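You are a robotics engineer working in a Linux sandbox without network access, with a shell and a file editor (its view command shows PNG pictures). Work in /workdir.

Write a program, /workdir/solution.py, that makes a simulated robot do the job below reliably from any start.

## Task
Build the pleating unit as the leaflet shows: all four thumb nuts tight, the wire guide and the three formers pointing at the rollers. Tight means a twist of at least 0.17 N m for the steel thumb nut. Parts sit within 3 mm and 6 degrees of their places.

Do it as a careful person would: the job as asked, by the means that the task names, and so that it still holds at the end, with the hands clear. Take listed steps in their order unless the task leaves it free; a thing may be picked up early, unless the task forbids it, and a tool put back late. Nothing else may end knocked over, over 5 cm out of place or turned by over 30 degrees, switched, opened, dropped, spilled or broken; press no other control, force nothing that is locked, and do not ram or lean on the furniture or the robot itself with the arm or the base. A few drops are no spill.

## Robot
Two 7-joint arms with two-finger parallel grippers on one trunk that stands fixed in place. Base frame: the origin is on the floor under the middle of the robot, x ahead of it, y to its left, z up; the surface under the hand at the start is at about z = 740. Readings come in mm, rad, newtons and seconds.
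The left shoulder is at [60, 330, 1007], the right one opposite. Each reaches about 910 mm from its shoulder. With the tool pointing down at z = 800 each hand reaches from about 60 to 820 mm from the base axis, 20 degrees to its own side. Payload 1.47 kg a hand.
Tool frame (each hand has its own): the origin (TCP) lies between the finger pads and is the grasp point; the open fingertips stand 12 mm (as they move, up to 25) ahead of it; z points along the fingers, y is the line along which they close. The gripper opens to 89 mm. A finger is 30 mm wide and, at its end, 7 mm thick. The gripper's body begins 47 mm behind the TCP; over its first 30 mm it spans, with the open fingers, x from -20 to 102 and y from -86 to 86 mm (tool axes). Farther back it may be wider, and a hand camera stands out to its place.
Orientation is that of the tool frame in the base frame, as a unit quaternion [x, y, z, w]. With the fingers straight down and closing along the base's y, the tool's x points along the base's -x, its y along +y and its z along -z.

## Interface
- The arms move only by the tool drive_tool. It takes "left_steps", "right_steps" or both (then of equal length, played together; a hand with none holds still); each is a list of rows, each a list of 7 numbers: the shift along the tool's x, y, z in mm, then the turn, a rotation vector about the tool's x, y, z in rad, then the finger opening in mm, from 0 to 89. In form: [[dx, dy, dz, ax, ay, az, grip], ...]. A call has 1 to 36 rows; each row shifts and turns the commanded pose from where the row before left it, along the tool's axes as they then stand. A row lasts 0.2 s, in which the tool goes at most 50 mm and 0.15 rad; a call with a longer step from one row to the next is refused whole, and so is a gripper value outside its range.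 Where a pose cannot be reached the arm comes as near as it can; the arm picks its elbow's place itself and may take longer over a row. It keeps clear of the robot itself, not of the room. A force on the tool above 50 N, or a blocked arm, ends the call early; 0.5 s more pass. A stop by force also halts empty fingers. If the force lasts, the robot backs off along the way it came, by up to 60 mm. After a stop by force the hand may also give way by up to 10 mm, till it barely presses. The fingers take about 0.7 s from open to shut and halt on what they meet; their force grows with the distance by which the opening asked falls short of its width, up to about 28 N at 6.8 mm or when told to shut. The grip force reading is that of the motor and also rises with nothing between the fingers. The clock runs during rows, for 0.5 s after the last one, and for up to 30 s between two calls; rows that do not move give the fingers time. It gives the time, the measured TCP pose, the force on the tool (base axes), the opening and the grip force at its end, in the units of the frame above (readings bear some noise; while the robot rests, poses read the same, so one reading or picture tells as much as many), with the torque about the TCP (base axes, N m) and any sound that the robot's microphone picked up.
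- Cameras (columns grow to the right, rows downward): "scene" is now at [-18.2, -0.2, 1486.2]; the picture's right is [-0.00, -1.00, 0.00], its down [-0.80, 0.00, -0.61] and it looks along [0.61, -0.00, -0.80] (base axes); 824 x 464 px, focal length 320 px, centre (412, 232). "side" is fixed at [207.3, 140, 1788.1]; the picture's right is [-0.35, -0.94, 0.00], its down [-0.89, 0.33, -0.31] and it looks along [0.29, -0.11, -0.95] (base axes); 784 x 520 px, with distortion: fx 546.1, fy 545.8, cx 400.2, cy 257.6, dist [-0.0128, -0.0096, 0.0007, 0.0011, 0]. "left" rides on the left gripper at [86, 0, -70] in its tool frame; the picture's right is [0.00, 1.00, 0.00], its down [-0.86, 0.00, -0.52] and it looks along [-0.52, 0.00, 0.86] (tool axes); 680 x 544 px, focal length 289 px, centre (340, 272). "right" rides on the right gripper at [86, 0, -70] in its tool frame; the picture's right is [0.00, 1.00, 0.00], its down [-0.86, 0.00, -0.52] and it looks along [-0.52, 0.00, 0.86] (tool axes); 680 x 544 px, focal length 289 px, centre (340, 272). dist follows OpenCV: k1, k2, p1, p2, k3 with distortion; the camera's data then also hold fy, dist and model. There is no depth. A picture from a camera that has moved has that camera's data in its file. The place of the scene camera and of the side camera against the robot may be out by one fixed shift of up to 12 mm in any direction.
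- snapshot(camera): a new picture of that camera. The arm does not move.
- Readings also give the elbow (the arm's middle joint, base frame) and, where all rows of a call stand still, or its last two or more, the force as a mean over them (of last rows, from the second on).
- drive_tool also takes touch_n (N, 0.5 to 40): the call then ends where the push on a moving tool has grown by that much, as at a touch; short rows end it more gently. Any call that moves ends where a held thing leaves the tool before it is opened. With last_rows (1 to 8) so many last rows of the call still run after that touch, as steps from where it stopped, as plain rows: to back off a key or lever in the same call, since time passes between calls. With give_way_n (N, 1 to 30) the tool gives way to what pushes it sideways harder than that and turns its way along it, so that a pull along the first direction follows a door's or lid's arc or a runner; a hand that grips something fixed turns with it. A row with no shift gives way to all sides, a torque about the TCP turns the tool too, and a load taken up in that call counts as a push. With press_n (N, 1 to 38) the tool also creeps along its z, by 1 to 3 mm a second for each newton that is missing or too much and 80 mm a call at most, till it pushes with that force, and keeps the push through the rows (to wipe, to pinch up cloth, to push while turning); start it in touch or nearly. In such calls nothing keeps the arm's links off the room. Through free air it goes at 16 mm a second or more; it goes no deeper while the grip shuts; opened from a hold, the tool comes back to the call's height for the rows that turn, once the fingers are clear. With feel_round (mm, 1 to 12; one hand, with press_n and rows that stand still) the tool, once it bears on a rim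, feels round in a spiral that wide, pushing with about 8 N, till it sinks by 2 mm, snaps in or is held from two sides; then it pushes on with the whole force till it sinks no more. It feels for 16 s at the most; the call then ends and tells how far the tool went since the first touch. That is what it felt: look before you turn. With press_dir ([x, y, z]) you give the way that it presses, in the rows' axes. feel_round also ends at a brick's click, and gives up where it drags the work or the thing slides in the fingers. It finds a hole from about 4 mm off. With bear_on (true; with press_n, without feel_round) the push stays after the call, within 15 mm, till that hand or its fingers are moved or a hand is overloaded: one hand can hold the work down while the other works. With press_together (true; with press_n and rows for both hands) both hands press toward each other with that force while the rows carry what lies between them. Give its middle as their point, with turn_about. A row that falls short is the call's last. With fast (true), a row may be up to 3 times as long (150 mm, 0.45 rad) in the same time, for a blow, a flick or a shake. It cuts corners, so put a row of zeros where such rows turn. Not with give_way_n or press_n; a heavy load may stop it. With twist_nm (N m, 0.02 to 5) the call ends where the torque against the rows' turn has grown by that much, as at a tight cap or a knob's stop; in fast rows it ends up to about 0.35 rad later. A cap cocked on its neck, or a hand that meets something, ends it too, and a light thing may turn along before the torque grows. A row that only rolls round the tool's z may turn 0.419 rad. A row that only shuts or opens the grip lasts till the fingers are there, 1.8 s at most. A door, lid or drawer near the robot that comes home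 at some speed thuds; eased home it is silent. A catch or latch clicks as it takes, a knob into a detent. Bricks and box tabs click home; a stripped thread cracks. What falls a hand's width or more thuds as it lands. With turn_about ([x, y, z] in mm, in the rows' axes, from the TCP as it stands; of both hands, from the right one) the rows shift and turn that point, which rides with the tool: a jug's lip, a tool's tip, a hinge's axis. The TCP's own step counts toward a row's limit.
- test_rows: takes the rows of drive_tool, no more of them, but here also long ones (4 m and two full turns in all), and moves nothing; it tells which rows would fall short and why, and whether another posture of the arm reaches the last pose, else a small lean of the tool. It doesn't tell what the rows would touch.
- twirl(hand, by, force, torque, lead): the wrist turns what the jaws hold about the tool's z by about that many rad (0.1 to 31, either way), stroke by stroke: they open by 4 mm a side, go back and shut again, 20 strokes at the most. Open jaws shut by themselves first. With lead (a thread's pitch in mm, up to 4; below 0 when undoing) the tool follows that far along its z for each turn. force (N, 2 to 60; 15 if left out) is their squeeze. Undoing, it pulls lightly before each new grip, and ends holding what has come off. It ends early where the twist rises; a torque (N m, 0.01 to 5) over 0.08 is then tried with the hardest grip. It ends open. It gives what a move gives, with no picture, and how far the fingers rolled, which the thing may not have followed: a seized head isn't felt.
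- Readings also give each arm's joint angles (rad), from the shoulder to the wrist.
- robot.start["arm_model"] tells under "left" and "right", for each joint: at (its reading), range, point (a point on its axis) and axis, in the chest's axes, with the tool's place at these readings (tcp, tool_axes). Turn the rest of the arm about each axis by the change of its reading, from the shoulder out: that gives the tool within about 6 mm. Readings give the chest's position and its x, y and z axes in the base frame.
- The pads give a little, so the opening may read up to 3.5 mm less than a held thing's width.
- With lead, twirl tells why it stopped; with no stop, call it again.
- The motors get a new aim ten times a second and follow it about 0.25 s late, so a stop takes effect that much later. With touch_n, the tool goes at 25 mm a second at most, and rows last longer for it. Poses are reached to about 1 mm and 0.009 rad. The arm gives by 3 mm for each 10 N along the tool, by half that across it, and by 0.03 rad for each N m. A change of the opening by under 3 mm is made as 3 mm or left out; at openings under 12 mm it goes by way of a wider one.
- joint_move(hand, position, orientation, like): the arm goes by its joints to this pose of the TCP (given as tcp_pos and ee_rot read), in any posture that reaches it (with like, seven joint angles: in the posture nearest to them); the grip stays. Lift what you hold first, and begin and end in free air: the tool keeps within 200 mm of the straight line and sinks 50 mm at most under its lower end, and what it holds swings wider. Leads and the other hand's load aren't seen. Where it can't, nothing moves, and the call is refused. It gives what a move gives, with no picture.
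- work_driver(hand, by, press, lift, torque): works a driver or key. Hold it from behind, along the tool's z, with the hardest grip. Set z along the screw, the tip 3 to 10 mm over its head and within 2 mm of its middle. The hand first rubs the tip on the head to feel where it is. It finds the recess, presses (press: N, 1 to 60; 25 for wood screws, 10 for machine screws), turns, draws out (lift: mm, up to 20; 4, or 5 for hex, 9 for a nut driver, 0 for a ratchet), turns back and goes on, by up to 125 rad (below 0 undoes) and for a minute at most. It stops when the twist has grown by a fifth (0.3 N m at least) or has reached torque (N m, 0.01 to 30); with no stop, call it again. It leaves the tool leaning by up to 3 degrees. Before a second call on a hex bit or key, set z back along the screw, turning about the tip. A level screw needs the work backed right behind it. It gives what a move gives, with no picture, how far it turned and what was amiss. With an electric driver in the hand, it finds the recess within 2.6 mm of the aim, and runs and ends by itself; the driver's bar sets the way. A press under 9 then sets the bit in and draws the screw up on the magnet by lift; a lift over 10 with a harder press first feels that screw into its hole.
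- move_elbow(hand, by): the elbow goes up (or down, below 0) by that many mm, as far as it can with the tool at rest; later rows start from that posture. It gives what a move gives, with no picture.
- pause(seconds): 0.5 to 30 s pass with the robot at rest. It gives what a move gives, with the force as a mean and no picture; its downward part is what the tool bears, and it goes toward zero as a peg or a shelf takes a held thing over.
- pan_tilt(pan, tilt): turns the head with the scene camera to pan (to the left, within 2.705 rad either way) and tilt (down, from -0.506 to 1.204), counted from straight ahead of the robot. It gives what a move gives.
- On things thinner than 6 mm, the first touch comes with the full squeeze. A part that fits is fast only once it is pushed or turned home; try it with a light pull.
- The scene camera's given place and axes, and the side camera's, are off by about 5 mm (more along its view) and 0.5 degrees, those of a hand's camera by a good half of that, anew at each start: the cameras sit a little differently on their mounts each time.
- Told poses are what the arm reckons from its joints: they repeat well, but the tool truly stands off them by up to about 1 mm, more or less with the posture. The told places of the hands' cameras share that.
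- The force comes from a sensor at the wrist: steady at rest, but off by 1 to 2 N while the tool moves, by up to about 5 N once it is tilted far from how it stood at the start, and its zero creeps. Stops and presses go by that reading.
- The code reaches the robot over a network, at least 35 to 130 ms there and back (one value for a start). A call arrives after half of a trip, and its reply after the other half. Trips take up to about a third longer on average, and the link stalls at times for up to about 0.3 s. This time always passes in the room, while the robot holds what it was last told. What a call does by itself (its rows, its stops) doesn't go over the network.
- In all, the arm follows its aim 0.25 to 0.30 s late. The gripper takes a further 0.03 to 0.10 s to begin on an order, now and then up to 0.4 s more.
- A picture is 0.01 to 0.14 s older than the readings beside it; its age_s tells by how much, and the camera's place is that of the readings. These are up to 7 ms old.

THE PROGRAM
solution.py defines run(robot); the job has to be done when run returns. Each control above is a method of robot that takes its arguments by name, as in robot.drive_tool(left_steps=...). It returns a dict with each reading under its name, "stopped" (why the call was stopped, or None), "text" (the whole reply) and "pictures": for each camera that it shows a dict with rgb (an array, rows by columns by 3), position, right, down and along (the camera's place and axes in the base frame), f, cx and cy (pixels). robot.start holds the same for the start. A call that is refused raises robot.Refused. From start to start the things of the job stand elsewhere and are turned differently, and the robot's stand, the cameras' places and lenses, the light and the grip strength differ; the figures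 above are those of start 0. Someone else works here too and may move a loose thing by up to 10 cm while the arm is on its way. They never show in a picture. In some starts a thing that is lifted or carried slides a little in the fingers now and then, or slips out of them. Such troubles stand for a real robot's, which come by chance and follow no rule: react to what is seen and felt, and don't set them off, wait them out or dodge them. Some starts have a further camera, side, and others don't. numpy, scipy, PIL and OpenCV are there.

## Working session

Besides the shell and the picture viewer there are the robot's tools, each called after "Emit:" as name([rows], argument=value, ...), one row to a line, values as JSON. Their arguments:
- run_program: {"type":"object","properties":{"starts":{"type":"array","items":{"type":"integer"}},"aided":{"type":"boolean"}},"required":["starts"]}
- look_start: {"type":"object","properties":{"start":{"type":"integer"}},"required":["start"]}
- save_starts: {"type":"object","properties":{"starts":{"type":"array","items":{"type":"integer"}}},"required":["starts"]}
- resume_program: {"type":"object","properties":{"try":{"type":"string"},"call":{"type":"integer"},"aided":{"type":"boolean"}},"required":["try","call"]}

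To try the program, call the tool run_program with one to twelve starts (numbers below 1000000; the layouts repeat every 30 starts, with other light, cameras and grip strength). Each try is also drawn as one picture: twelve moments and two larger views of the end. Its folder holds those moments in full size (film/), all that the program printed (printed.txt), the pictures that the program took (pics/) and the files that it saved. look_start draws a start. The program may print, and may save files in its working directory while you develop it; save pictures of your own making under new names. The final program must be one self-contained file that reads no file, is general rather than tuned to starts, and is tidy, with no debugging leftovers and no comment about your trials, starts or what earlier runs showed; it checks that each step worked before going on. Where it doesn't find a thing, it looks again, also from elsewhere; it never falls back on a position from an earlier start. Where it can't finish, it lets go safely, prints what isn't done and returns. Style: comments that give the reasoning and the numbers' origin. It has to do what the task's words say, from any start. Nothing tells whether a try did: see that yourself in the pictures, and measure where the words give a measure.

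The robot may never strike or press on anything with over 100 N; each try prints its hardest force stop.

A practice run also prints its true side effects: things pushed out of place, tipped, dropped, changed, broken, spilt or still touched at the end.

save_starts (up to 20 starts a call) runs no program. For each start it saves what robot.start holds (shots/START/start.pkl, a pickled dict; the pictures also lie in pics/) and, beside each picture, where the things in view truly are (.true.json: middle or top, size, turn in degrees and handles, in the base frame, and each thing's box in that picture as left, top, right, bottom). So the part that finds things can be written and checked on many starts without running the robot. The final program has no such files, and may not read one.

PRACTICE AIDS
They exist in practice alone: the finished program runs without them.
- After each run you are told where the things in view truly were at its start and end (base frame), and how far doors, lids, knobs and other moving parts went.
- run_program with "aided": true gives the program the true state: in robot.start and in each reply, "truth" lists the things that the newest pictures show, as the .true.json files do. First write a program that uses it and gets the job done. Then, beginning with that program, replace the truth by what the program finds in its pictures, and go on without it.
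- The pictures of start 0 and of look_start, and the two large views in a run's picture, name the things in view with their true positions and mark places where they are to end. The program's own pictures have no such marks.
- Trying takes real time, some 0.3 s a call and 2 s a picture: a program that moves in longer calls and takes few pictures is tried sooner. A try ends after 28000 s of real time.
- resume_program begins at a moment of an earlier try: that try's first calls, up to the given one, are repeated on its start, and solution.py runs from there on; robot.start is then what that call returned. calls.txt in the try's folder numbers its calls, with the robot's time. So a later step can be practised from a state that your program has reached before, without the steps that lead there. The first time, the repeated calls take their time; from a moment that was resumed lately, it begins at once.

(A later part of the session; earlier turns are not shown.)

View /workdir/tmp/a.png

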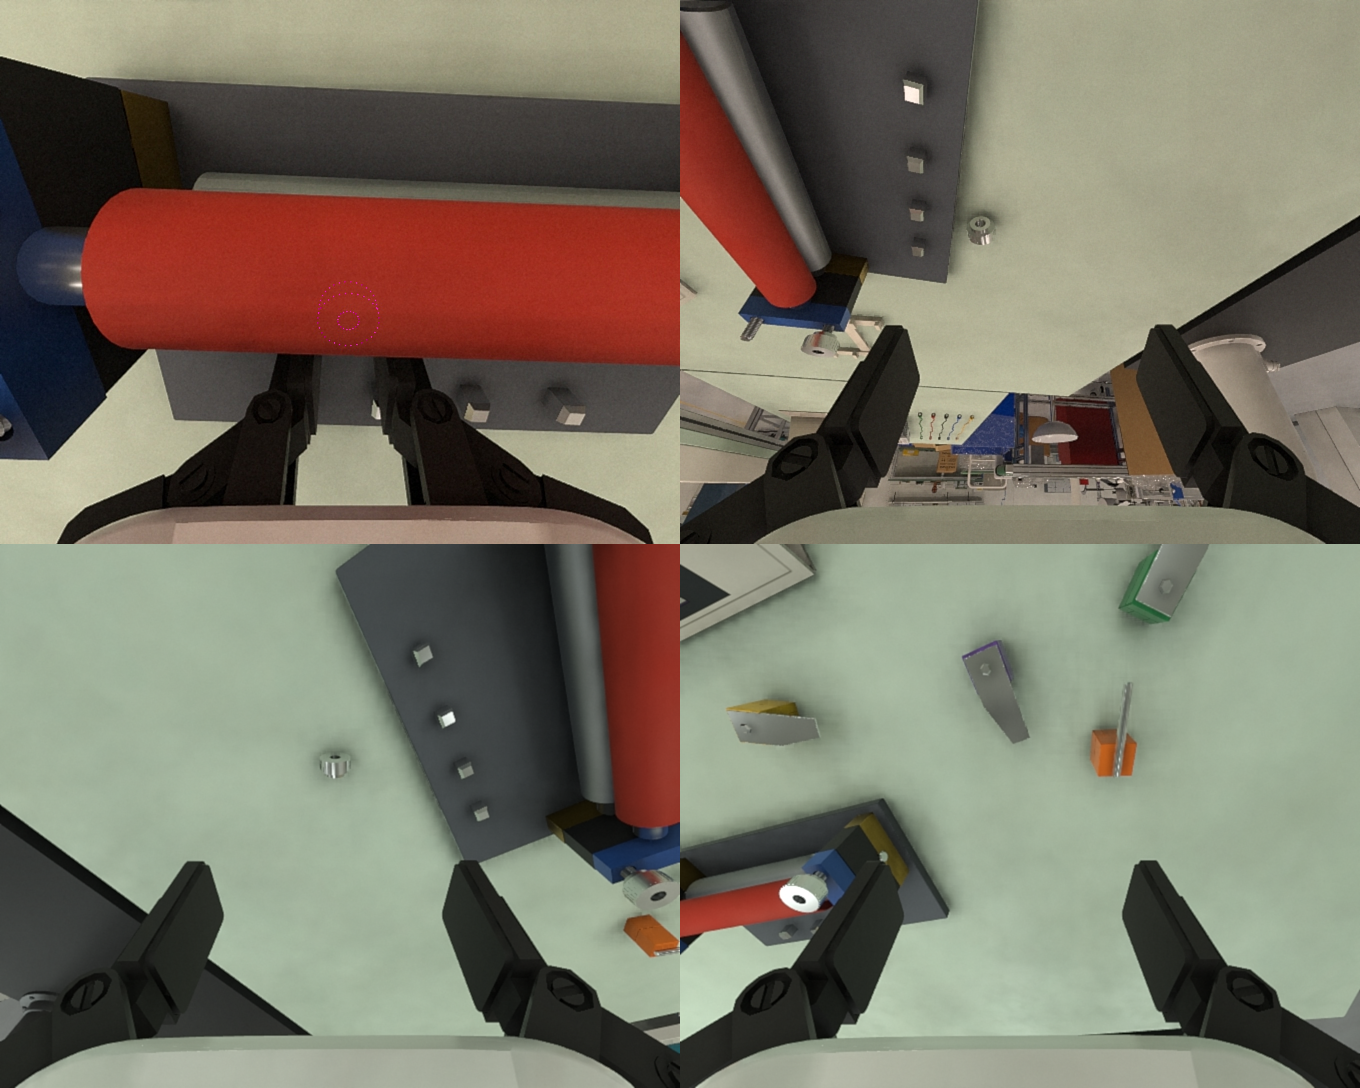

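```bash
cd /workdir && wc -l src/*.py && cat src/a_head.py src/e_hand.py
```

```text
   91 src/a_head.py
  241 src/b_shapes.py
  291 src/c_view.py
  285 src/d_world.py
  198 src/e_hand.py
  310 src/f_plan.py
  469 src/g_job.py
 1885 total
"""Builds the pleating unit as its leaflet shows.

Order: gold saddles, bare roller, black saddles, red roller, blue saddles, four
thumb nuts, then the three formers and the wire guide.

All seeing is done with the hand cameras, by laying models of the parts over the
pictures: colour gives a first guess, edges the exact pose. Units: mm, rad, N, s.
Poses are 4 x 4 matrices. Sizes of parts were measured in hand-camera pictures.
"""
import re
from dataclasses import dataclass, field
from functools import lru_cache
from itertools import cycle, islice, product

import cv2
import numpy as np
from scipy.optimize import least_squares
from scipy.spatial.transform import Rotation

TABLE = 740.0                # height of the table, from the task's description
SIDES = {"left": 1, "right": -1}
X, Y, Z = np.eye(3)


# ---------------------------------------------------------------- poses

def pose(at=(0, 0, 0), turn=(0, 0, 0)):
    """A pose from a place and a rotation vector."""
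    T = np.eye(4)
    T[:3, :3] = cv2.Rodrigues(np.asarray(turn, float))[0]
    T[:3, 3] = at
    return T


def pose_of_axes(at, x, y, z):
    T = np.eye(4)
    T[:3] = np.column_stack([x, y, z, at])
    return T


def inv(T):
    out = np.eye(4)
    out[:3, :3] = T[:3, :3].T
    out[:3, 3] = -T[:3, 3] @ T[:3, :3]
    return out


def apply(T, points):
    return np.asarray(points, float) @ T[:3, :3].T + T[:3, 3]


def shifted(T, by):
    """The pose moved along the base axes."""
    out = T.copy()
    out[:3, 3] += by
    return out


def at_height(T, z):
    return shifted(T, (z - T[2, 3]) * Z)


def rotvec(T):
    return Rotation.from_matrix(T[:3, :3]).as_rotvec()


def heading(v):
    return np.arctan2(v[1], v[0])


def wrap(turn):
    return (turn + np.pi) % (2 * np.pi) - np.pi


def unit(v):
    return v / (np.linalg.norm(v, axis=-1, keepdims=True) + 1e-12)


def distance(A, B):
    return np.linalg.norm(A[:3, 3] - B[:3, 3])


def angle(A, B):
    return np.arccos(np.clip((np.sum(A[:3, :3] * B[:3, :3]) - 1) / 2, -1, 1))


def downward(at, yaw):
    """Fingers straight down; at yaw 0 the camera is on the robot's side of the hand."""
    return pose(at, yaw * Z) @ np.diag([-1.0, 1, -1, 1])


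# ---------------------------------------------------------------- moving a hand

TRAVEL = TABLE + 160         # TCP height at which fingers and a held part clear the studs by 20 mm
WIDE = 89.0


class Trouble(Exception):
    """A step did not work; the job puts things in order and tries again."""


class Slipped(Trouble):
    """The held part has left the fingers."""


def between(A, B, share):
    """The pose that share of the way from A to B."""
    T = A @ pose(turn=share * rotvec(inv(A) @ B))
    T[:3, 3] = A[:3, 3] + share * (B[:3, 3] - A[:3, 3])
    return T


def lean_and_yaw(T):
    """A tool pose as a lean (rotation vector, level) from fingers-down, and the yaw before that lean."""
    axis = np.cross(-Z, T[:3, 2])
    lean = unit(axis) * np.arctan2(np.linalg.norm(axis), -T[2, 2])
    return lean, heading(-(pose(turn=-lean) @ T)[:3, 0])


def hand_boxes(T, opening):
    return [(T @ B, half) for B, half in finger_boxes(opening) + BODY_BOXES]


@lru_cache(maxsize=None)
def hand_corners(opening):
    signs = np.array(list(product((-1, 1), repeat=3)))
    return np.vstack([apply(B, signs * half) for B, half in hand_boxes(np.eye(4), opening)])


def lowest(tools, opening):
    """The height of the hand's lowest corner, for one tool pose or a stack of them."""
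    return (tools[..., 2, :3] @ hand_corners(float(opening)).T).min(-1) + tools[..., 2, 3]


class Hand:
    def __init__(self, robot, side, state):
        self.robot, self.side, self.sign = robot, side, SIDES[side]
        self.state = state       # the latest readings, shared by both hands
        self.shoulder = np.add(state["chest position"], robot.start["arm_model"][side]["point"][0])
        self.aim = self.tool     # the commanded pose, which rows start from
        self.grip = WIDE
        self.mount = self.tint = self.plate = None
        self.held = self.hold = None     # the part in the fingers, and its pose in the tool frame
        self.parked = False

    def read(self, name):
        return self.state[f"{self.side}_{name}"]

    @property
    def tool(self):
        return pose(self.read("tcp_pos"), Rotation.from_quat(self.read("ee_rot")).as_rotvec())

    # ---- what the arm can do

    def bearing(self, T):
        """Direction from the shoulder to the wrist."""
        return heading(apply(T, (0, 0, -247)) - self.shoulder)

    def last_joint(self, T):
        """Joint 7 with the elbow up: it is at its end (3.05) when the camera faces the elbow."""
        return wrap(self.sign * (lean_and_yaw(T)[1] - self.bearing(T)) - np.pi)

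    def spare_reach(self, T):
        """From the arm model: the wrist lies 247 mm behind the TCP and 76 mm aside, 649 mm out at most."""
        x, y, z = apply(inv(T), self.shoulder)
        return 649 - np.hypot(np.hypot(x, y) - 76, z + 247)

    def reaches(self, T):
        outward = unit((T[:3, 3] - self.shoulder)[:2])
        return (self.spare_reach(T) > 5 and abs(self.last_joint(T)) < 2.55 and T[:2, 2] @ outward > -0.45
                and np.linalg.norm((apply(T, (0, 0, -247)) - self.shoulder)[:2]) > 240)

    def drawn_in(self, T, reach):
        """The pose, moved level toward the shoulder till it is within that distance."""
        out = (T[:3, 3] - self.shoulder) * (1, 1, 0)
        return shifted(T, -unit(out) * max(0, np.linalg.norm(out) - reach))

    def sweep(self, start, goal, joint, step):
        """Poses along a straight way; the hand turns the way that keeps joint 7 (now `joint`) in range."""
        (lean0, yaw0), (lean1, yaw1) = lean_and_yaw(start), lean_and_yaw(goal)
        joint = joint + wrap(self.last_joint(start) - joint)
        turn = self.sign * (self.last_joint(goal) - joint) + wrap(self.bearing(goal) - self.bearing(start))
        turn += wrap(yaw1 - yaw0 - turn)
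        if abs(wrap(turn)) < 0.1:
            turn = wrap(turn)
        # A row may go 50 mm and turn 0.15 rad; easing in and out peaks at 1.5 times the mean pace.
        count = max(distance(start, goal) / step, (abs(turn) + np.linalg.norm(lean1 - lean0)) / 0.14)
        count = int(1.5 * count) + 1
        t = np.arange(1, count + 1) / count
        return [shifted(pose(turn=lean0 + s * (lean1 - lean0)) @ downward((0, 0, 0), yaw0 + s * turn),
                        start[:3, 3] + s * (goal[:3, 3] - start[:3, 3])) for s in t * t * (3 - 2 * t)]

    def route(self, goals, step=48):
        poses, joint = [self.aim], self.read("joint angles")[6]
        for goal in goals:
            poses += self.sweep(poses[-1], goal, joint, step)
            joint = self.last_joint(goal)
        return poses[1:]

    # ---- commands

    def call(self, control, **arguments):
        try:
            reply = getattr(self.robot, control)(**arguments)
        except self.robot.Refused as refusal:
            raise Trouble(f"{control} was refused: {refusal}") from refusal
        self.state.update({k: v for k, v in reply.items() if k != "pictures"})
        self.parked = False
        return reply["stopped"]

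    def follow(self, poses, rest=0, **options):
        """Drives through the poses, a row each. Gives why it was stopped, or None."""
        poses = list(poses) + [poses[-1]] * rest
        for first in range(0, len(poses), 36):
            batch = poses[first:first + 36]
            steps = [inv(A) @ B for A, B in zip([self.aim] + batch, batch)]
            rows = [[*np.round(S[:3, 3], 4).tolist(), *np.round(rotvec(S), 6).tolist(), self.grip] for S in steps]
            stopped = self.call("drive_tool", **{f"{self.side}_steps": rows}, **options)
            miss = distance(batch[-1], self.tool)
            if not stopped and miss > 15 and "press_n" not in options:
                stopped = "it fell short"
            # The commanded pose isn't told. A stop resets it; in free air it is where the tool stands.
            self.aim = self.tool if stopped or miss > 5 and not options else batch[-1]
            if self.held and ("left the tool" in (stopped or "") or self.read("opening") < 8):
                name, self.held = self.held.kind.name, None
                raise Slipped(f"the {name} slipped out of the fingers")
            if stopped:
                return stopped
        if not options:
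            self.aim = between(self.aim, self.tool, 0.3)
        return None

    def go(self, *goals, rest=1):
        """A move through free air."""
        stopped = self.follow(self.route(goals), rest)
        if stopped:
            raise Trouble(f"the {self.side} hand was stopped on its way: {stopped}")

    def line(self, goal, step):
        count = int(np.ceil(max(distance(self.aim, goal) / step, angle(self.aim, goal) / 0.1, 1)))
        return [between(self.aim, goal, (i + 1) / count) for i in range(count)]

    def creep(self, by, force, step=5.0):
        """Shifts the hand slowly till it is there or touches. Gives how much of the way is left."""
        goal = shifted(self.aim, by)
        end = self.tool[:3, 3] + by
        stopped = self.follow(self.line(goal, step), touch_n=force)
        return max(0.01, (end - self.tool[:3, 3]) @ unit(by)) if stopped else 0.0

    def feel_round(self):
        """Pushes down lightly and searches in a small spiral till the held part sinks."""
        self.follow([self.aim] * 10, press_n=8, press_dir=(-self.tool[2, :3]).tolist(), feel_round=3)
        self.creep(-3 * Z, 0.5, step=0.5)        # a stop by touch takes the push off again
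        self.aim = self.tool

    def settle(self, goal, point):
        """Brings a point of the tool frame to its goal as exactly as the arm allows.

        The arm leaves out moves under about 1 mm, so each correction is made as a small detour.
        """
        for attempt in range(6):
            miss = apply(goal, point) - apply(self.tool, point)
            turn = angle(goal, self.tool)
            if np.linalg.norm(miss[:2]) < 0.25 + 0.06 * attempt and abs(miss[2]) < 1.2 and turn < 0.012:
                break
            end = self.aim @ inv(self.tool) @ goal if turn >= 0.012 else shifted(self.aim, miss)
            detour = shifted(end, (2.5, 2.5, 2.5))
            if self.follow(self.line(detour, 10) + [detour, end], rest=2):
                raise Trouble("the hand was stopped while lining up")

        self.grip = float(np.clip(opening, 0, WIDE))
        self.call("drive_tool", **{f"{self.side}_steps": [[0, 0, 0, 0, 0, 0, self.grip]]})

    def straighten_up(self, goal):
        """Goes to a pose high in the air with the elbow up and joint 7 away from its ends."""
        like = [-self.sign * self.bearing(goal), -0.3, 0, 2.2, 0, 1.3, self.last_joint(goal)]
        try:
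            self.call("joint_move", hand=self.side, position=goal[:3, 3].tolist(), like=[float(q) for q in like],
                      orientation=Rotation.from_matrix(goal[:3, :3]).as_quat().tolist())
        except Trouble:
            self.follow(self.route([goal]))
        self.aim = self.tool

    def snap(self):
        picture = self.robot.snapshot(camera=self.side)["pictures"][self.side]
        return View(picture, self.tool[:3, 3], max(self.read("opening"), 0), self.mount, self.tint)
```

```bash
cd /workdir && cat src/g_job.py
```

```text
# ---------------------------------------------------------------- the job

THREAD_PITCH = 1.25          # M8
THREAD_LENGTH = 8.5          # a nut slides down its stud till this far over its seat
TIGHT = 0.17                 # N m, from the task
TWIST = 0.26                 # asked of the wrist, which reads to about 0.04; the pads slip at about 0.3


class Job:
    def __init__(self, robot):
        self.robot = robot
        state = {k: v for k, v in robot.start.items() if k != "pictures"}
        self.hands = [Hand(robot, side, state) for side in SIDES]
        self.world = self.planner = None
        self.steps = build_order()       # the seats still empty, step by step
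        self.stuck = 0                   # how often no grip was found
        self.round = cycle(self.lookouts())
        self.sides = cycle(np.pi * np.array([0.5, 1.0, 1.5, 0.75, 1.25, 0.3]))

    # ---- getting about

    def park(self, hand):
        """Out of the other hand's way, on its own side."""
        if not hand.parked:
            home = downward((360, 440 * hand.sign, TABLE + 270), hand.sign * np.pi / 2)
            if self.world is not None:
                self.travel(hand, home, alone=True)
            if self.world is None or abs(hand.read("joint angles")[6] - hand.last_joint(home)) > 0.6:
                hand.straighten_up(home)
            hand.parked = True

    def clear_way(self, hand, poses):
        obstacles = self.world.obstacles()
        for T in poses[::2]:
            boxes = hand_boxes(T, hand.grip if hand.held is None else hand.read("opening"))
            if hand.held is not None:
                boxes += hand.held.kind.shape.boxes(T @ hand.hold)
            if hand.spare_reach(T) < 1 or clearance(boxes, obstacles) < 3:
                return False
        return True

    def travel(self, hand, goal, alone=False, rest=1):
        """From one pose in the air to another: straight, or by way of places nearer the shoulder."""
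        for other in self.hands:
            if other is not hand and not alone:
                self.park(other)

        def inward(T, up):
            return at_height(hand.drawn_in(T, 560), max(T[2, 3], TRAVEL + up))

        start = hand.aim
        high = [at_height(T, max(T[2, 3], TRAVEL)) for T in (start, goal)]
        ways = [[], high[:1], high[1:], high, [high[0], inward(start, 0), inward(goal, 0), high[1]],
                [inward(start, 20), inward(goal, 20)], [inward(start, 90), inward(goal, 90)]]
        for way in ways:
            if self.world is None or self.clear_way(hand, hand.route(way + [goal])):
                break
        hand.go(*way, goal, rest=rest)

    def go_look(self, hand, T, rest=1):
        hand.grip = WIDE
        try:
            self.travel(hand, T, rest=rest)
        except Trouble:          # a picture from where the hand stopped is of use too
            hand.follow([hand.aim], rest=2)

    def look(self, hand, doubted=None):
        view = hand.snap()
        self.world.read(view, doubted)
        dbg_view(self, hand, view)  #D
        return view

    def lookouts(self):
        """Places to look from, in the order tried. Each view covers about 700 x 400 mm."""
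        for x, yaw, rows in ((580, 0.5, (66, 290)), (580, 1.5, (150, 400)), (580, 0.5, (490,)),
                             (420, 1.0, (100, 380)), (660, 0.25, (120, 400)), (420, 0.5, (-30, 200))):
            for hand in self.hands:
                for y in rows:
                    yield hand, downward((x, hand.sign * y, TABLE + 270), hand.sign * yaw * np.pi)

    # ---- finding things

    def survey(self):
        """Finds the plate, calibrates both cameras on it, and lists the parts."""
        for hand in self.hands:
            self.park(hand)
        views, plate = {hand: [] for hand in self.hands}, None
        for count, (hand, T) in enumerate(self.lookouts(), 1):
            self.go_look(hand, T)
            views[hand].append(hand.snap())
            plate = find_plate(sum(views.values(), [])) if count >= 4 else None
            if plate is not None:
                break
        else:
            raise Trouble("the base plate was not found")
        for hand in reversed(self.hands):
            hand.tint = np.median([v.tint for v in views[hand]], 0)
            inward = unit((hand.shoulder - plate[:3, 3]) * (1, 1, 0))
            for yaw, height in ((0.5, 175), (0.85, 200), (1.15, 170), (1.5, 190)):
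                T = downward(plate[:3, 3] + 70 * inward + height * Z, hand.sign * yaw * np.pi)
                self.go_look(hand, T @ pose((-35, 0, 0)), rest=2)
                views[hand].append(hand.snap())
            hand.mount, hand.plate, miss = calibrate(views[hand], plate)
            dbg("calibrated", hand.side, hand.mount[:3, 3], rotvec(hand.mount) * 1e3, hand.plate[:2, 3], rotvec(hand.plate)[2] * 1e3, miss)  #D
            if miss > 0.5:
                raise Trouble(f"the {hand.side} camera's pictures of the plate don't agree")
            for view in views[hand]:
                view.set_mount(hand.mount)
        plate = between(self.hands[0].plate, self.hands[1].plate, 0.5)
        views = sorted(sum(views.values(), []), key=lambda v: -v.eye[2])
        self.world = World(plate, find_leaflet(views, plate))
        for view in views:
            self.world.read(view)
        self.planner = Planner(self.world, self.hands)
        dbg_world(self)  #D

    def find(self, kind, wanted):
        """Looks round till that many loose parts of the kind are known; after ten looks, one will do."""
        for count in range(2 * len(list(self.lookouts()))):
            if len(self.world.of_kind(kind)) >= (wanted if count < 10 else 1):
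                return self.world.of_kind(kind)
            if count >= 6:       # it should have shown by now, so it may have been knocked over
                self.world.dropped.add(kind)
            hand, T = next(self.round)
            self.go_look(hand, T)
            self.look(hand)
        raise Trouble(f"no {kind.name} is to be seen")

    def inspect(self, part):
        """Looks at a part that there seems to be no grip for, from another side each time."""
        hand = min(self.hands, key=lambda h: np.linalg.norm(part.T[:3, 3] - h.shoulder))
        above = at_height(downward(part.T[:3, 3], hand.sign * next(self.sides)), TRAVEL + 20)
        self.go_look(hand, hand.drawn_in(above, 600))
        self.look(hand, doubted=part)
        self.world.forget(part)

    # ---- taking up and setting down

    def see_again(self, plan):
        """Finds the part afresh from just over it. False if it doesn't lie as the plan has it."""
        hand, kind, planned = plan.hand, plan.part.kind, plan.part.T
        hand.grip = WIDE
        self.travel(hand, backed_off(planned @ plan.G))
        view = self.look(hand, doubted=plan.part)
        for part in self.world.of_kind(kind):
            T = nearest_twin(kind, part.T, planned)
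            dbg("   again", T[:3, 3] - planned[:3, 3], angle(T, planned), part.quality, part.propped, part.view is view)  #D
            if part.view is view and distance(T, planned) < 15 and angle(T, planned) < 0.2:
                plan.part, part.T = part, T
                return self.planner.can_pick(plan)
        self.world.forget(plan.part)
        self.planner.failed.append((hand, planned @ plan.G))
        return False

    def close_on(self, plan, part):
        """Takes the part, from a pose just short of it, and lifts it clear."""
        hand, tool = plan.hand, part.T @ plan.G
        # Someone may move things meanwhile, so the last stretch is made by touch.
        if hand.follow(hand.line(tool, 5), touch_n=7) and distance(hand.tool, tool) > 2.5:
            self.planner.failed.append((hand, tool))
            raise Trouble(f"the fingers met something on their way to the {part.kind.name}")
        # The pads centre the part and square it; along them it stays where it lay.
        hand.hold = inv(plan.G)
        hand.hold[[0, 2], 3] = (inv(hand.tool) @ part.T)[[0, 2], 3]
        opening = hand.grip
        hand.set_grip(0)
        dbg("gripped", part.kind.name, hand.read("opening"), plan.grip.width, (inv(tool) @ hand.tool)[:3, 3], hand.read("wrist_force"))  #D
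        closed = -4.5 < hand.read("opening") - plan.grip.width < (2 if plan.grip.square else 6)
        if not closed or plan.grip.square and not self.see_hold(hand, hand.snap(), part.kind, part.propped):
            self.planner.failed.append((hand, tool))
            hand.set_grip(opening)
            raise Trouble(f"the fingers did not close properly on the {part.kind.name}")
        hand.held = part

    def pick(self, plan):
        hand, tool = plan.hand, plan.part.T @ plan.G
        hand.grip = plan.opening
        hand.follow(hand.line(backed_off(tool), 20), rest=2)
        hand.go(tool @ pose((0, 0, -55)))
        self.close_on(plan, plan.part)
        self.world.forget(plan.part)
        # Straight up at first; on the plate all the way, since the part may have fallen over a stud.
        up, clear = at_height(hand.aim, TRAVEL), shifted(backed_off(tool), 5 * Z)
        if self.world.floor(plan.part.T[:3, 3]) > TABLE and hand.reaches(up):
            hand.go(up, rest=0)
        else:
            hand.go(shifted(hand.aim, 20 * Z), clear, rest=0)
        dev_drop(self, plan)  #D

    def see_hold(self, hand, view, kind, slipped):
        """Measures how the part sits between the pads, where it can slide and swivel. False if it isn't seen."""
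        pads = pose((0, 0, tip_reach(view.opening) - 6))
        asides, sags, swivels = (0, -2.5, 2.5), (0,), (0,)
        if slipped:
            sags, swivels = (0, 3, 6, -3), (0, -0.1, 0.1, -0.2, 0.2)
        if kind.family == "roller":
            asides, swivels = (0,), 0.35 * np.array(swivels)
        guesses = [view.tool @ pads @ pose((x, 0, z), a * Y) @ inv(pads) @ hand.hold
                   for x in asides for z in sags for a in swivels]
        before = view.tool @ hand.hold

        def handicap(T):
            # One picture hardly tells a sag from a shift aside, but a part that slides goes down.
            by = T[:3, 3] - before[:3, 3]
            aside = np.linalg.norm(by[:2]) * (kind.family != "roller")
            moved = slipped and (distance(T, before) > 1.2 or angle(T, before) > 0.03)
            return 0.06 * moved + 0.04 * aside + 0.006 * abs(by[2]) + 0.02 * max(by[2], 0) + 0.4 * angle(T, before)

        T, quality = view.best_fit(kind.shape, guesses, handicap, (1, 0.3, 0.5, 0.002, 0.012, 0.002), view.tool)
        hold = inv(view.tool) @ T
        dbg("hold", hold[:3, 3] - hand.hold[:3, 3], rotvec(hold @ inv(hand.hold)) * 1e3, quality, *dbg_hold(hand, kind, T))  #D
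        dbg_fit(view, [(kind.shape, T)])  #D
        if quality > 0.5:
            hand.hold = hold
        return quality > 0.5

    def let_go(self, hand, spare):
        hand.held = None
        hand.set_grip(hand.read("opening") + spare)

    def put_down(self, hand, tool):
        """Lowers the held part by touch till the tool is at that pose, and leaves it there."""
        self.travel(hand, backed_off(tool), rest=0)
        hand.go(shifted(tool, 30 * Z))
        if not hand.creep(-23 * Z, 5):
            hand.creep(-10 * Z, 4, step=1.5)
        self.let_go(hand, 12)
        self.withdraw(hand)

    def withdraw(self, hand):
        """Backs the empty hand off along its fingers, and looks at what it left."""
        hand.follow(hand.line(backed_off(hand.aim), 25))
        hand.set_grip(WIDE)
        return self.look(hand)

    # ---- fitting

    def see_plate(self, hand, view):
        """The plate's pose as this picture has it. Against that, the camera's own errors mostly cancel."""
        hiders = [(p.kind.shape, p.T) for p in self.world.fitted]
        if hand.held:
            hiders.append((hand.held.kind.shape, view.tool @ hand.hold))
        plate, support = view.fit(PLATE, hand.plate, (1, 1, 0, 0, 0, 0.004), spans=(4, 2, 1.5), hiders=hiders)
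        dbg("plate", plate[:2, 3] - hand.plate[:2, 3], (rotvec(plate) - rotvec(hand.plate))[2] * 1e3, support)  #D
        return plate if support > 0.4 else hand.plate

    def line_up(self, plan):
        """Brings the held part 4 mm over its studs or peg. Gives the pose that it is to end in."""
        hand, seat = plan.hand, plan.seat
        over = shifted(hand.plate @ plan.seated @ inv(hand.hold), (seat.entry + 12) * Z)
        if distance(hand.aim, at_height(over, hand.aim[2, 3])) < 8:
            hand.go(at_height(hand.aim, over[2, 3]), over, rest=2)
        else:
            self.travel(hand, over, rest=2)
        view = hand.snap()
        if not self.see_hold(hand, view, seat.kind, slipped=True):
            raise Trouble(f"the {seat.name} is not to be seen between the fingers")
        target = self.see_plate(hand, view) @ plan.seated
        goal = shifted(target @ inv(hand.hold), (seat.entry + 4) * Z)
        if angle(inv(plan.G), hand.hold) > 0.25 or not hand.reaches(goal):
            raise Trouble(f"the {seat.name} has swivelled too far in the fingers")
        goal = shifted(goal, DEV_OFFSET)  #D
        hand.settle(goal, hand.hold[:3, 3])
        dbg("settled", apply(hand.tool, hand.hold[:3, 3]) - target[:3, 3], rotvec(hand.tool @ inv(goal)) * 1e3)  #D
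        return target

    def lower(self, plan, target, feel):
        """Lowers the lined-up part onto its studs or peg. False if it is caught on the way."""
        hand, seat, family = plan.hand, plan.seat, plan.seat.kind.family
        end = THREAD_LENGTH if family == "nut" else plan.drop

        def height():
            return (hand.tool @ hand.hold)[2, 3] - target[2, 3]

        def down():
            # Slowly past the top of the stud or peg, briskly along it, slowly onto the seat.
            for level, force, step in ((seat.entry - 6, 5, 1), (end + 7, 10, 5), (end if plan.drop else end - 2, 6, 1)):
                if height() > level + 1.5:
                    hand.creep((level - height()) * Z, force, step)
                    dbg("   down to", level, "height", height(), hand.read("wrist_force"), hand.read("torque"))  #D
                if height() > max(level, end) + (5 if family == "saddle" and level <= end else 2.5):
                    return False
            return True

        if down():
            return True
        if not feel or family == "roller":
            return False
        hand.feel_round()
        dbg("   felt", height(), hand.state["text"][-300:])  #D
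        return down()

    def tighten(self, plan, height):
        """Turns a nut, which is that far over its seat, till it is tight. One call makes three turns."""
        hand, tool = plan.hand, plan.hand.plate @ plan.goal
        if SKIP_TWIRL: return True  #D
        for _ in range(6):
            # The tool creeps over the strokes, so it is set on the stud's axis anew for each call.
            over = shifted(tool, max(height, 0.5) * Z)
            hand.grip = plan.grip.width + 12
            hand.follow(hand.route([shifted(over, 8 * Z)]))
            hand.follow(hand.line(over, 4), touch_n=7)
            hand.settle(over, (0, 0, 0))
            stopped = hand.call("twirl", hand=hand.side, by=31, lead=THREAD_PITCH, torque=TWIST)
            hand.aim, hand.grip = hand.tool, hand.read("opening")
            dbg("twirl", hand.tool[:3, 3] - tool[:3, 3], hand.state["fingers rolled"], hand.state["strokes"], *dbg_hold(hand, NUT, hand.plate @ plan.seated))  #D
            height -= hand.state["fingers rolled"] * THREAD_PITCH / (2 * np.pi)
            slipped = re.search(r"at about ([\d.]+) N m", stopped or "")
            if "torque asked for" in (stopped or "") or slipped and float(slipped[1]) > TIGHT + 0.04:
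                return True
        return False

    def see_seat(self, plan):
        """Looks at the seat from above. Gives the part's pose and how high it rides, or None if it isn't there."""
        hand, shape = plan.hand, plan.seat.kind.shape
        hand.follow(hand.line(at_height(hand.aim, max(hand.aim[2, 3], TRAVEL)), 25))
        hand.grip = WIDE
        self.travel(hand, at_height(hand.plate @ plan.goal, TRAVEL + 10), rest=3)
        view = hand.snap()
        plate = self.see_plate(hand, view)
        target = plate @ plan.seated
        hiders = [(PLATE, plate)] + [(p.kind.shape, plate @ inv(self.world.plate) @ p.T) for p in self.world.fitted]
        guesses = [shifted(target, up * Z) for up in np.arange(0, plan.seat.entry + 3, 3)]
        T, quality = view.best_fit(shape, guesses, lambda T: 0.01 * min(3, distance(T, target)),
                                   (0.5, 0.5, 2, 0.02, 0.02, 0.02), target, hiders)
        rise = (shape.corners(T) - shape.corners(target))[:, 2].max()
        dbg("seat", plan.seat.name, T[:3, 3] - target[:3, 3], rise, quality, *dbg_hold(hand, plan.seat.kind, T))  #D
        dbg_fit(view, [(shape, T)])  #D
        if SKIP_TWIRL and plan.seat.kind is NUT: rise -= 8.5  #D
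        # From above, a roller's height shows poorly. But it can only ride high if it is off along its axis.
        if plan.seat.kind.family == "roller" and rise < 6 and np.linalg.norm((T - target)[:2, 3]) < 1.3:
            rise = 0.0
        return (T, rise) if quality > 0.5 else None

    def insert(self, plan):
        """Brings the held part into its seat and sees that it is there."""
        hand, seat, tight = plan.hand, plan.seat, False
        for attempt in range(5):
            try:
                if hand.held:
                    if not self.lower(plan, self.line_up(plan), feel=attempt > 0):
                        continue
                    self.let_go(hand, 8)
                    tight = seat.kind is NUT and self.tighten(plan, THREAD_LENGTH)
            except Slipped:
                dbg("SLIPPED", hand.tool[:3, 3])  #D
                if distance(at_height(hand.tool, TABLE), at_height(hand.plate @ plan.goal, TABLE)) > 25:
                    raise        # else it may have fallen right onto its studs
            seen = self.see_seat(plan)
            if seen is None:
                raise Trouble(f"the {seat.name} is not in its place")
            T, rise = seen
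            if rise < 2.8 and (tight or seat.kind is not NUT):
                self.world.fitted.append(Part(seat.kind, self.world.plate @ plan.seated))
                return
            if seat.kind is NUT:
                tight = self.tighten(plan, rise)
            else:                # it is caught on something: lift it off and set it in again
                hand.grip = plan.grip.width + 9
                hand.follow(hand.line(shifted(T @ plan.G, max(30, plan.drop) * Z), 20), rest=4)
                self.close_on(plan, Part(seat.kind, shifted(T, plan.drop * Z * (rise < plan.drop)), True))
        raise Trouble(f"the {seat.name} does not go into its place")

    def recover(self, plan):
        """After trouble: puts a held part back where it was taken from, and frees the hand."""
        hand = plan.hand
        for _ in range(3):
            try:
                if hand.held:
                    hand.follow(hand.line(at_height(hand.aim, max(TRAVEL, hand.aim[2, 3])), 15))
                    self.put_down(hand, plan.part.T @ plan.G)
                else:
                    self.withdraw(hand)
                return
            except Slipped:
                pass
            except Trouble:      # the arm may have worked itself into an awkward posture
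                hand.straighten_up(at_height(hand.drawn_in(hand.aim, 520), TRAVEL + 80))
        raise Trouble(f"the {hand.side} hand could not be freed")

    # ---- the whole job

    def choose(self, seats):
        """The next move: a part to a seat, or to a better place on the table. None if there is no grip."""
        kind = seats[0].kind
        parts = self.find(kind, len(seats))
        fallen = [p for p in parts if self.world.floor(p.T[:3, 3]) > TABLE]      # on the plate, it is in the way
        for group in filter(None, (fallen, parts)):
            plan = self.planner.direct(group, seats) or self.planner.relay(group, seats)
            if plan:
                return plan
        dbg("NOPLAN", [(p.T[:3, 3].round(), p.kind.turns(p.T), p.propped, p.quality) for p in parts])  #D
        self.stuck += 1
        if self.stuck % 3 == 0:  # looking again hasn't helped, so a neighbour has to make room
            others = [p for p in self.world.loose if p.kind is not kind and distance(p.T, parts[0].T) < 130]
            for other in sorted(others, key=lambda p: distance(p.T, parts[0].T)):
                plan = self.planner.relay([other], [s for step in self.steps for s in step if s.kind is other.kind])
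                if plan:
                    return plan
        self.inspect(parts[self.stuck % len(parts)])
        return None

    def work(self, seats):
        """One move toward filling one of the seats. Gives the plan if it did."""
        plan = self.choose(seats)
        if plan is None:
            return None
        dbg_plan(plan)  #D
        try:
            if self.see_again(plan):
                self.pick(plan)
                if plan.seat:
                    self.insert(plan)
                    return plan
                self.put_down(plan.hand, plan.goal)
        except Trouble as trouble:
            dbg("TROUBLE", trouble)  #D
            if plan.part not in self.world.loose:        # it has been lifted, so it may have tumbled
                self.world.dropped.add(plan.part.kind)
            self.recover(plan)
        return None

    def go_over(self, plan):
        """Tries a fitted nut once more, as tightening its neighbour may have eased it."""
        hand = plan.hand
        self.travel(hand, at_height(hand.plate @ plan.goal, TRAVEL))
        if not self.tighten(plan, 0):
            raise Trouble(f"the {plan.seat.name} does not get tight")
        hand.go(at_height(hand.aim, TRAVEL))

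    def build(self):
        self.survey()
        if STOP_AFTER_SURVEY: return  #D
        for seats in self.steps:
            done = []
            # A tumbled part takes up to three moves, and it may fall again; twelve leave room for that.
            for _ in range(12 * len(seats)):
                plan = self.work(seats)
                if plan:
                    seats.remove(plan.seat)
                    done.append(plan)
                if not seats:
                    break
            else:
                raise Trouble(f"the {seats[0].name} could not be fitted")
            for plan in done[:-1]:
                if plan.seat.kind is NUT:
                    self.go_over(plan)

    def leave(self):
        """Sets down what is still held and takes both hands away from the work."""
        for hand in self.hands:
            try:
                if hand.held:
                    self.put_down(hand, hand.held.T @ inv(hand.hold))
                self.park(hand)
            except Trouble as trouble:
                print(f"The {hand.side} hand could not be taken clear: {trouble}.")


def run(robot):
    job = Job(robot)
    try:
        job.build()
    except Trouble as trouble:
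        missing = [seat.name for seats in job.steps for seat in seats]
        print(f"Not finished: {trouble}. Not fitted: {', '.join(missing)}.")
    finally:
        job.leave()
```

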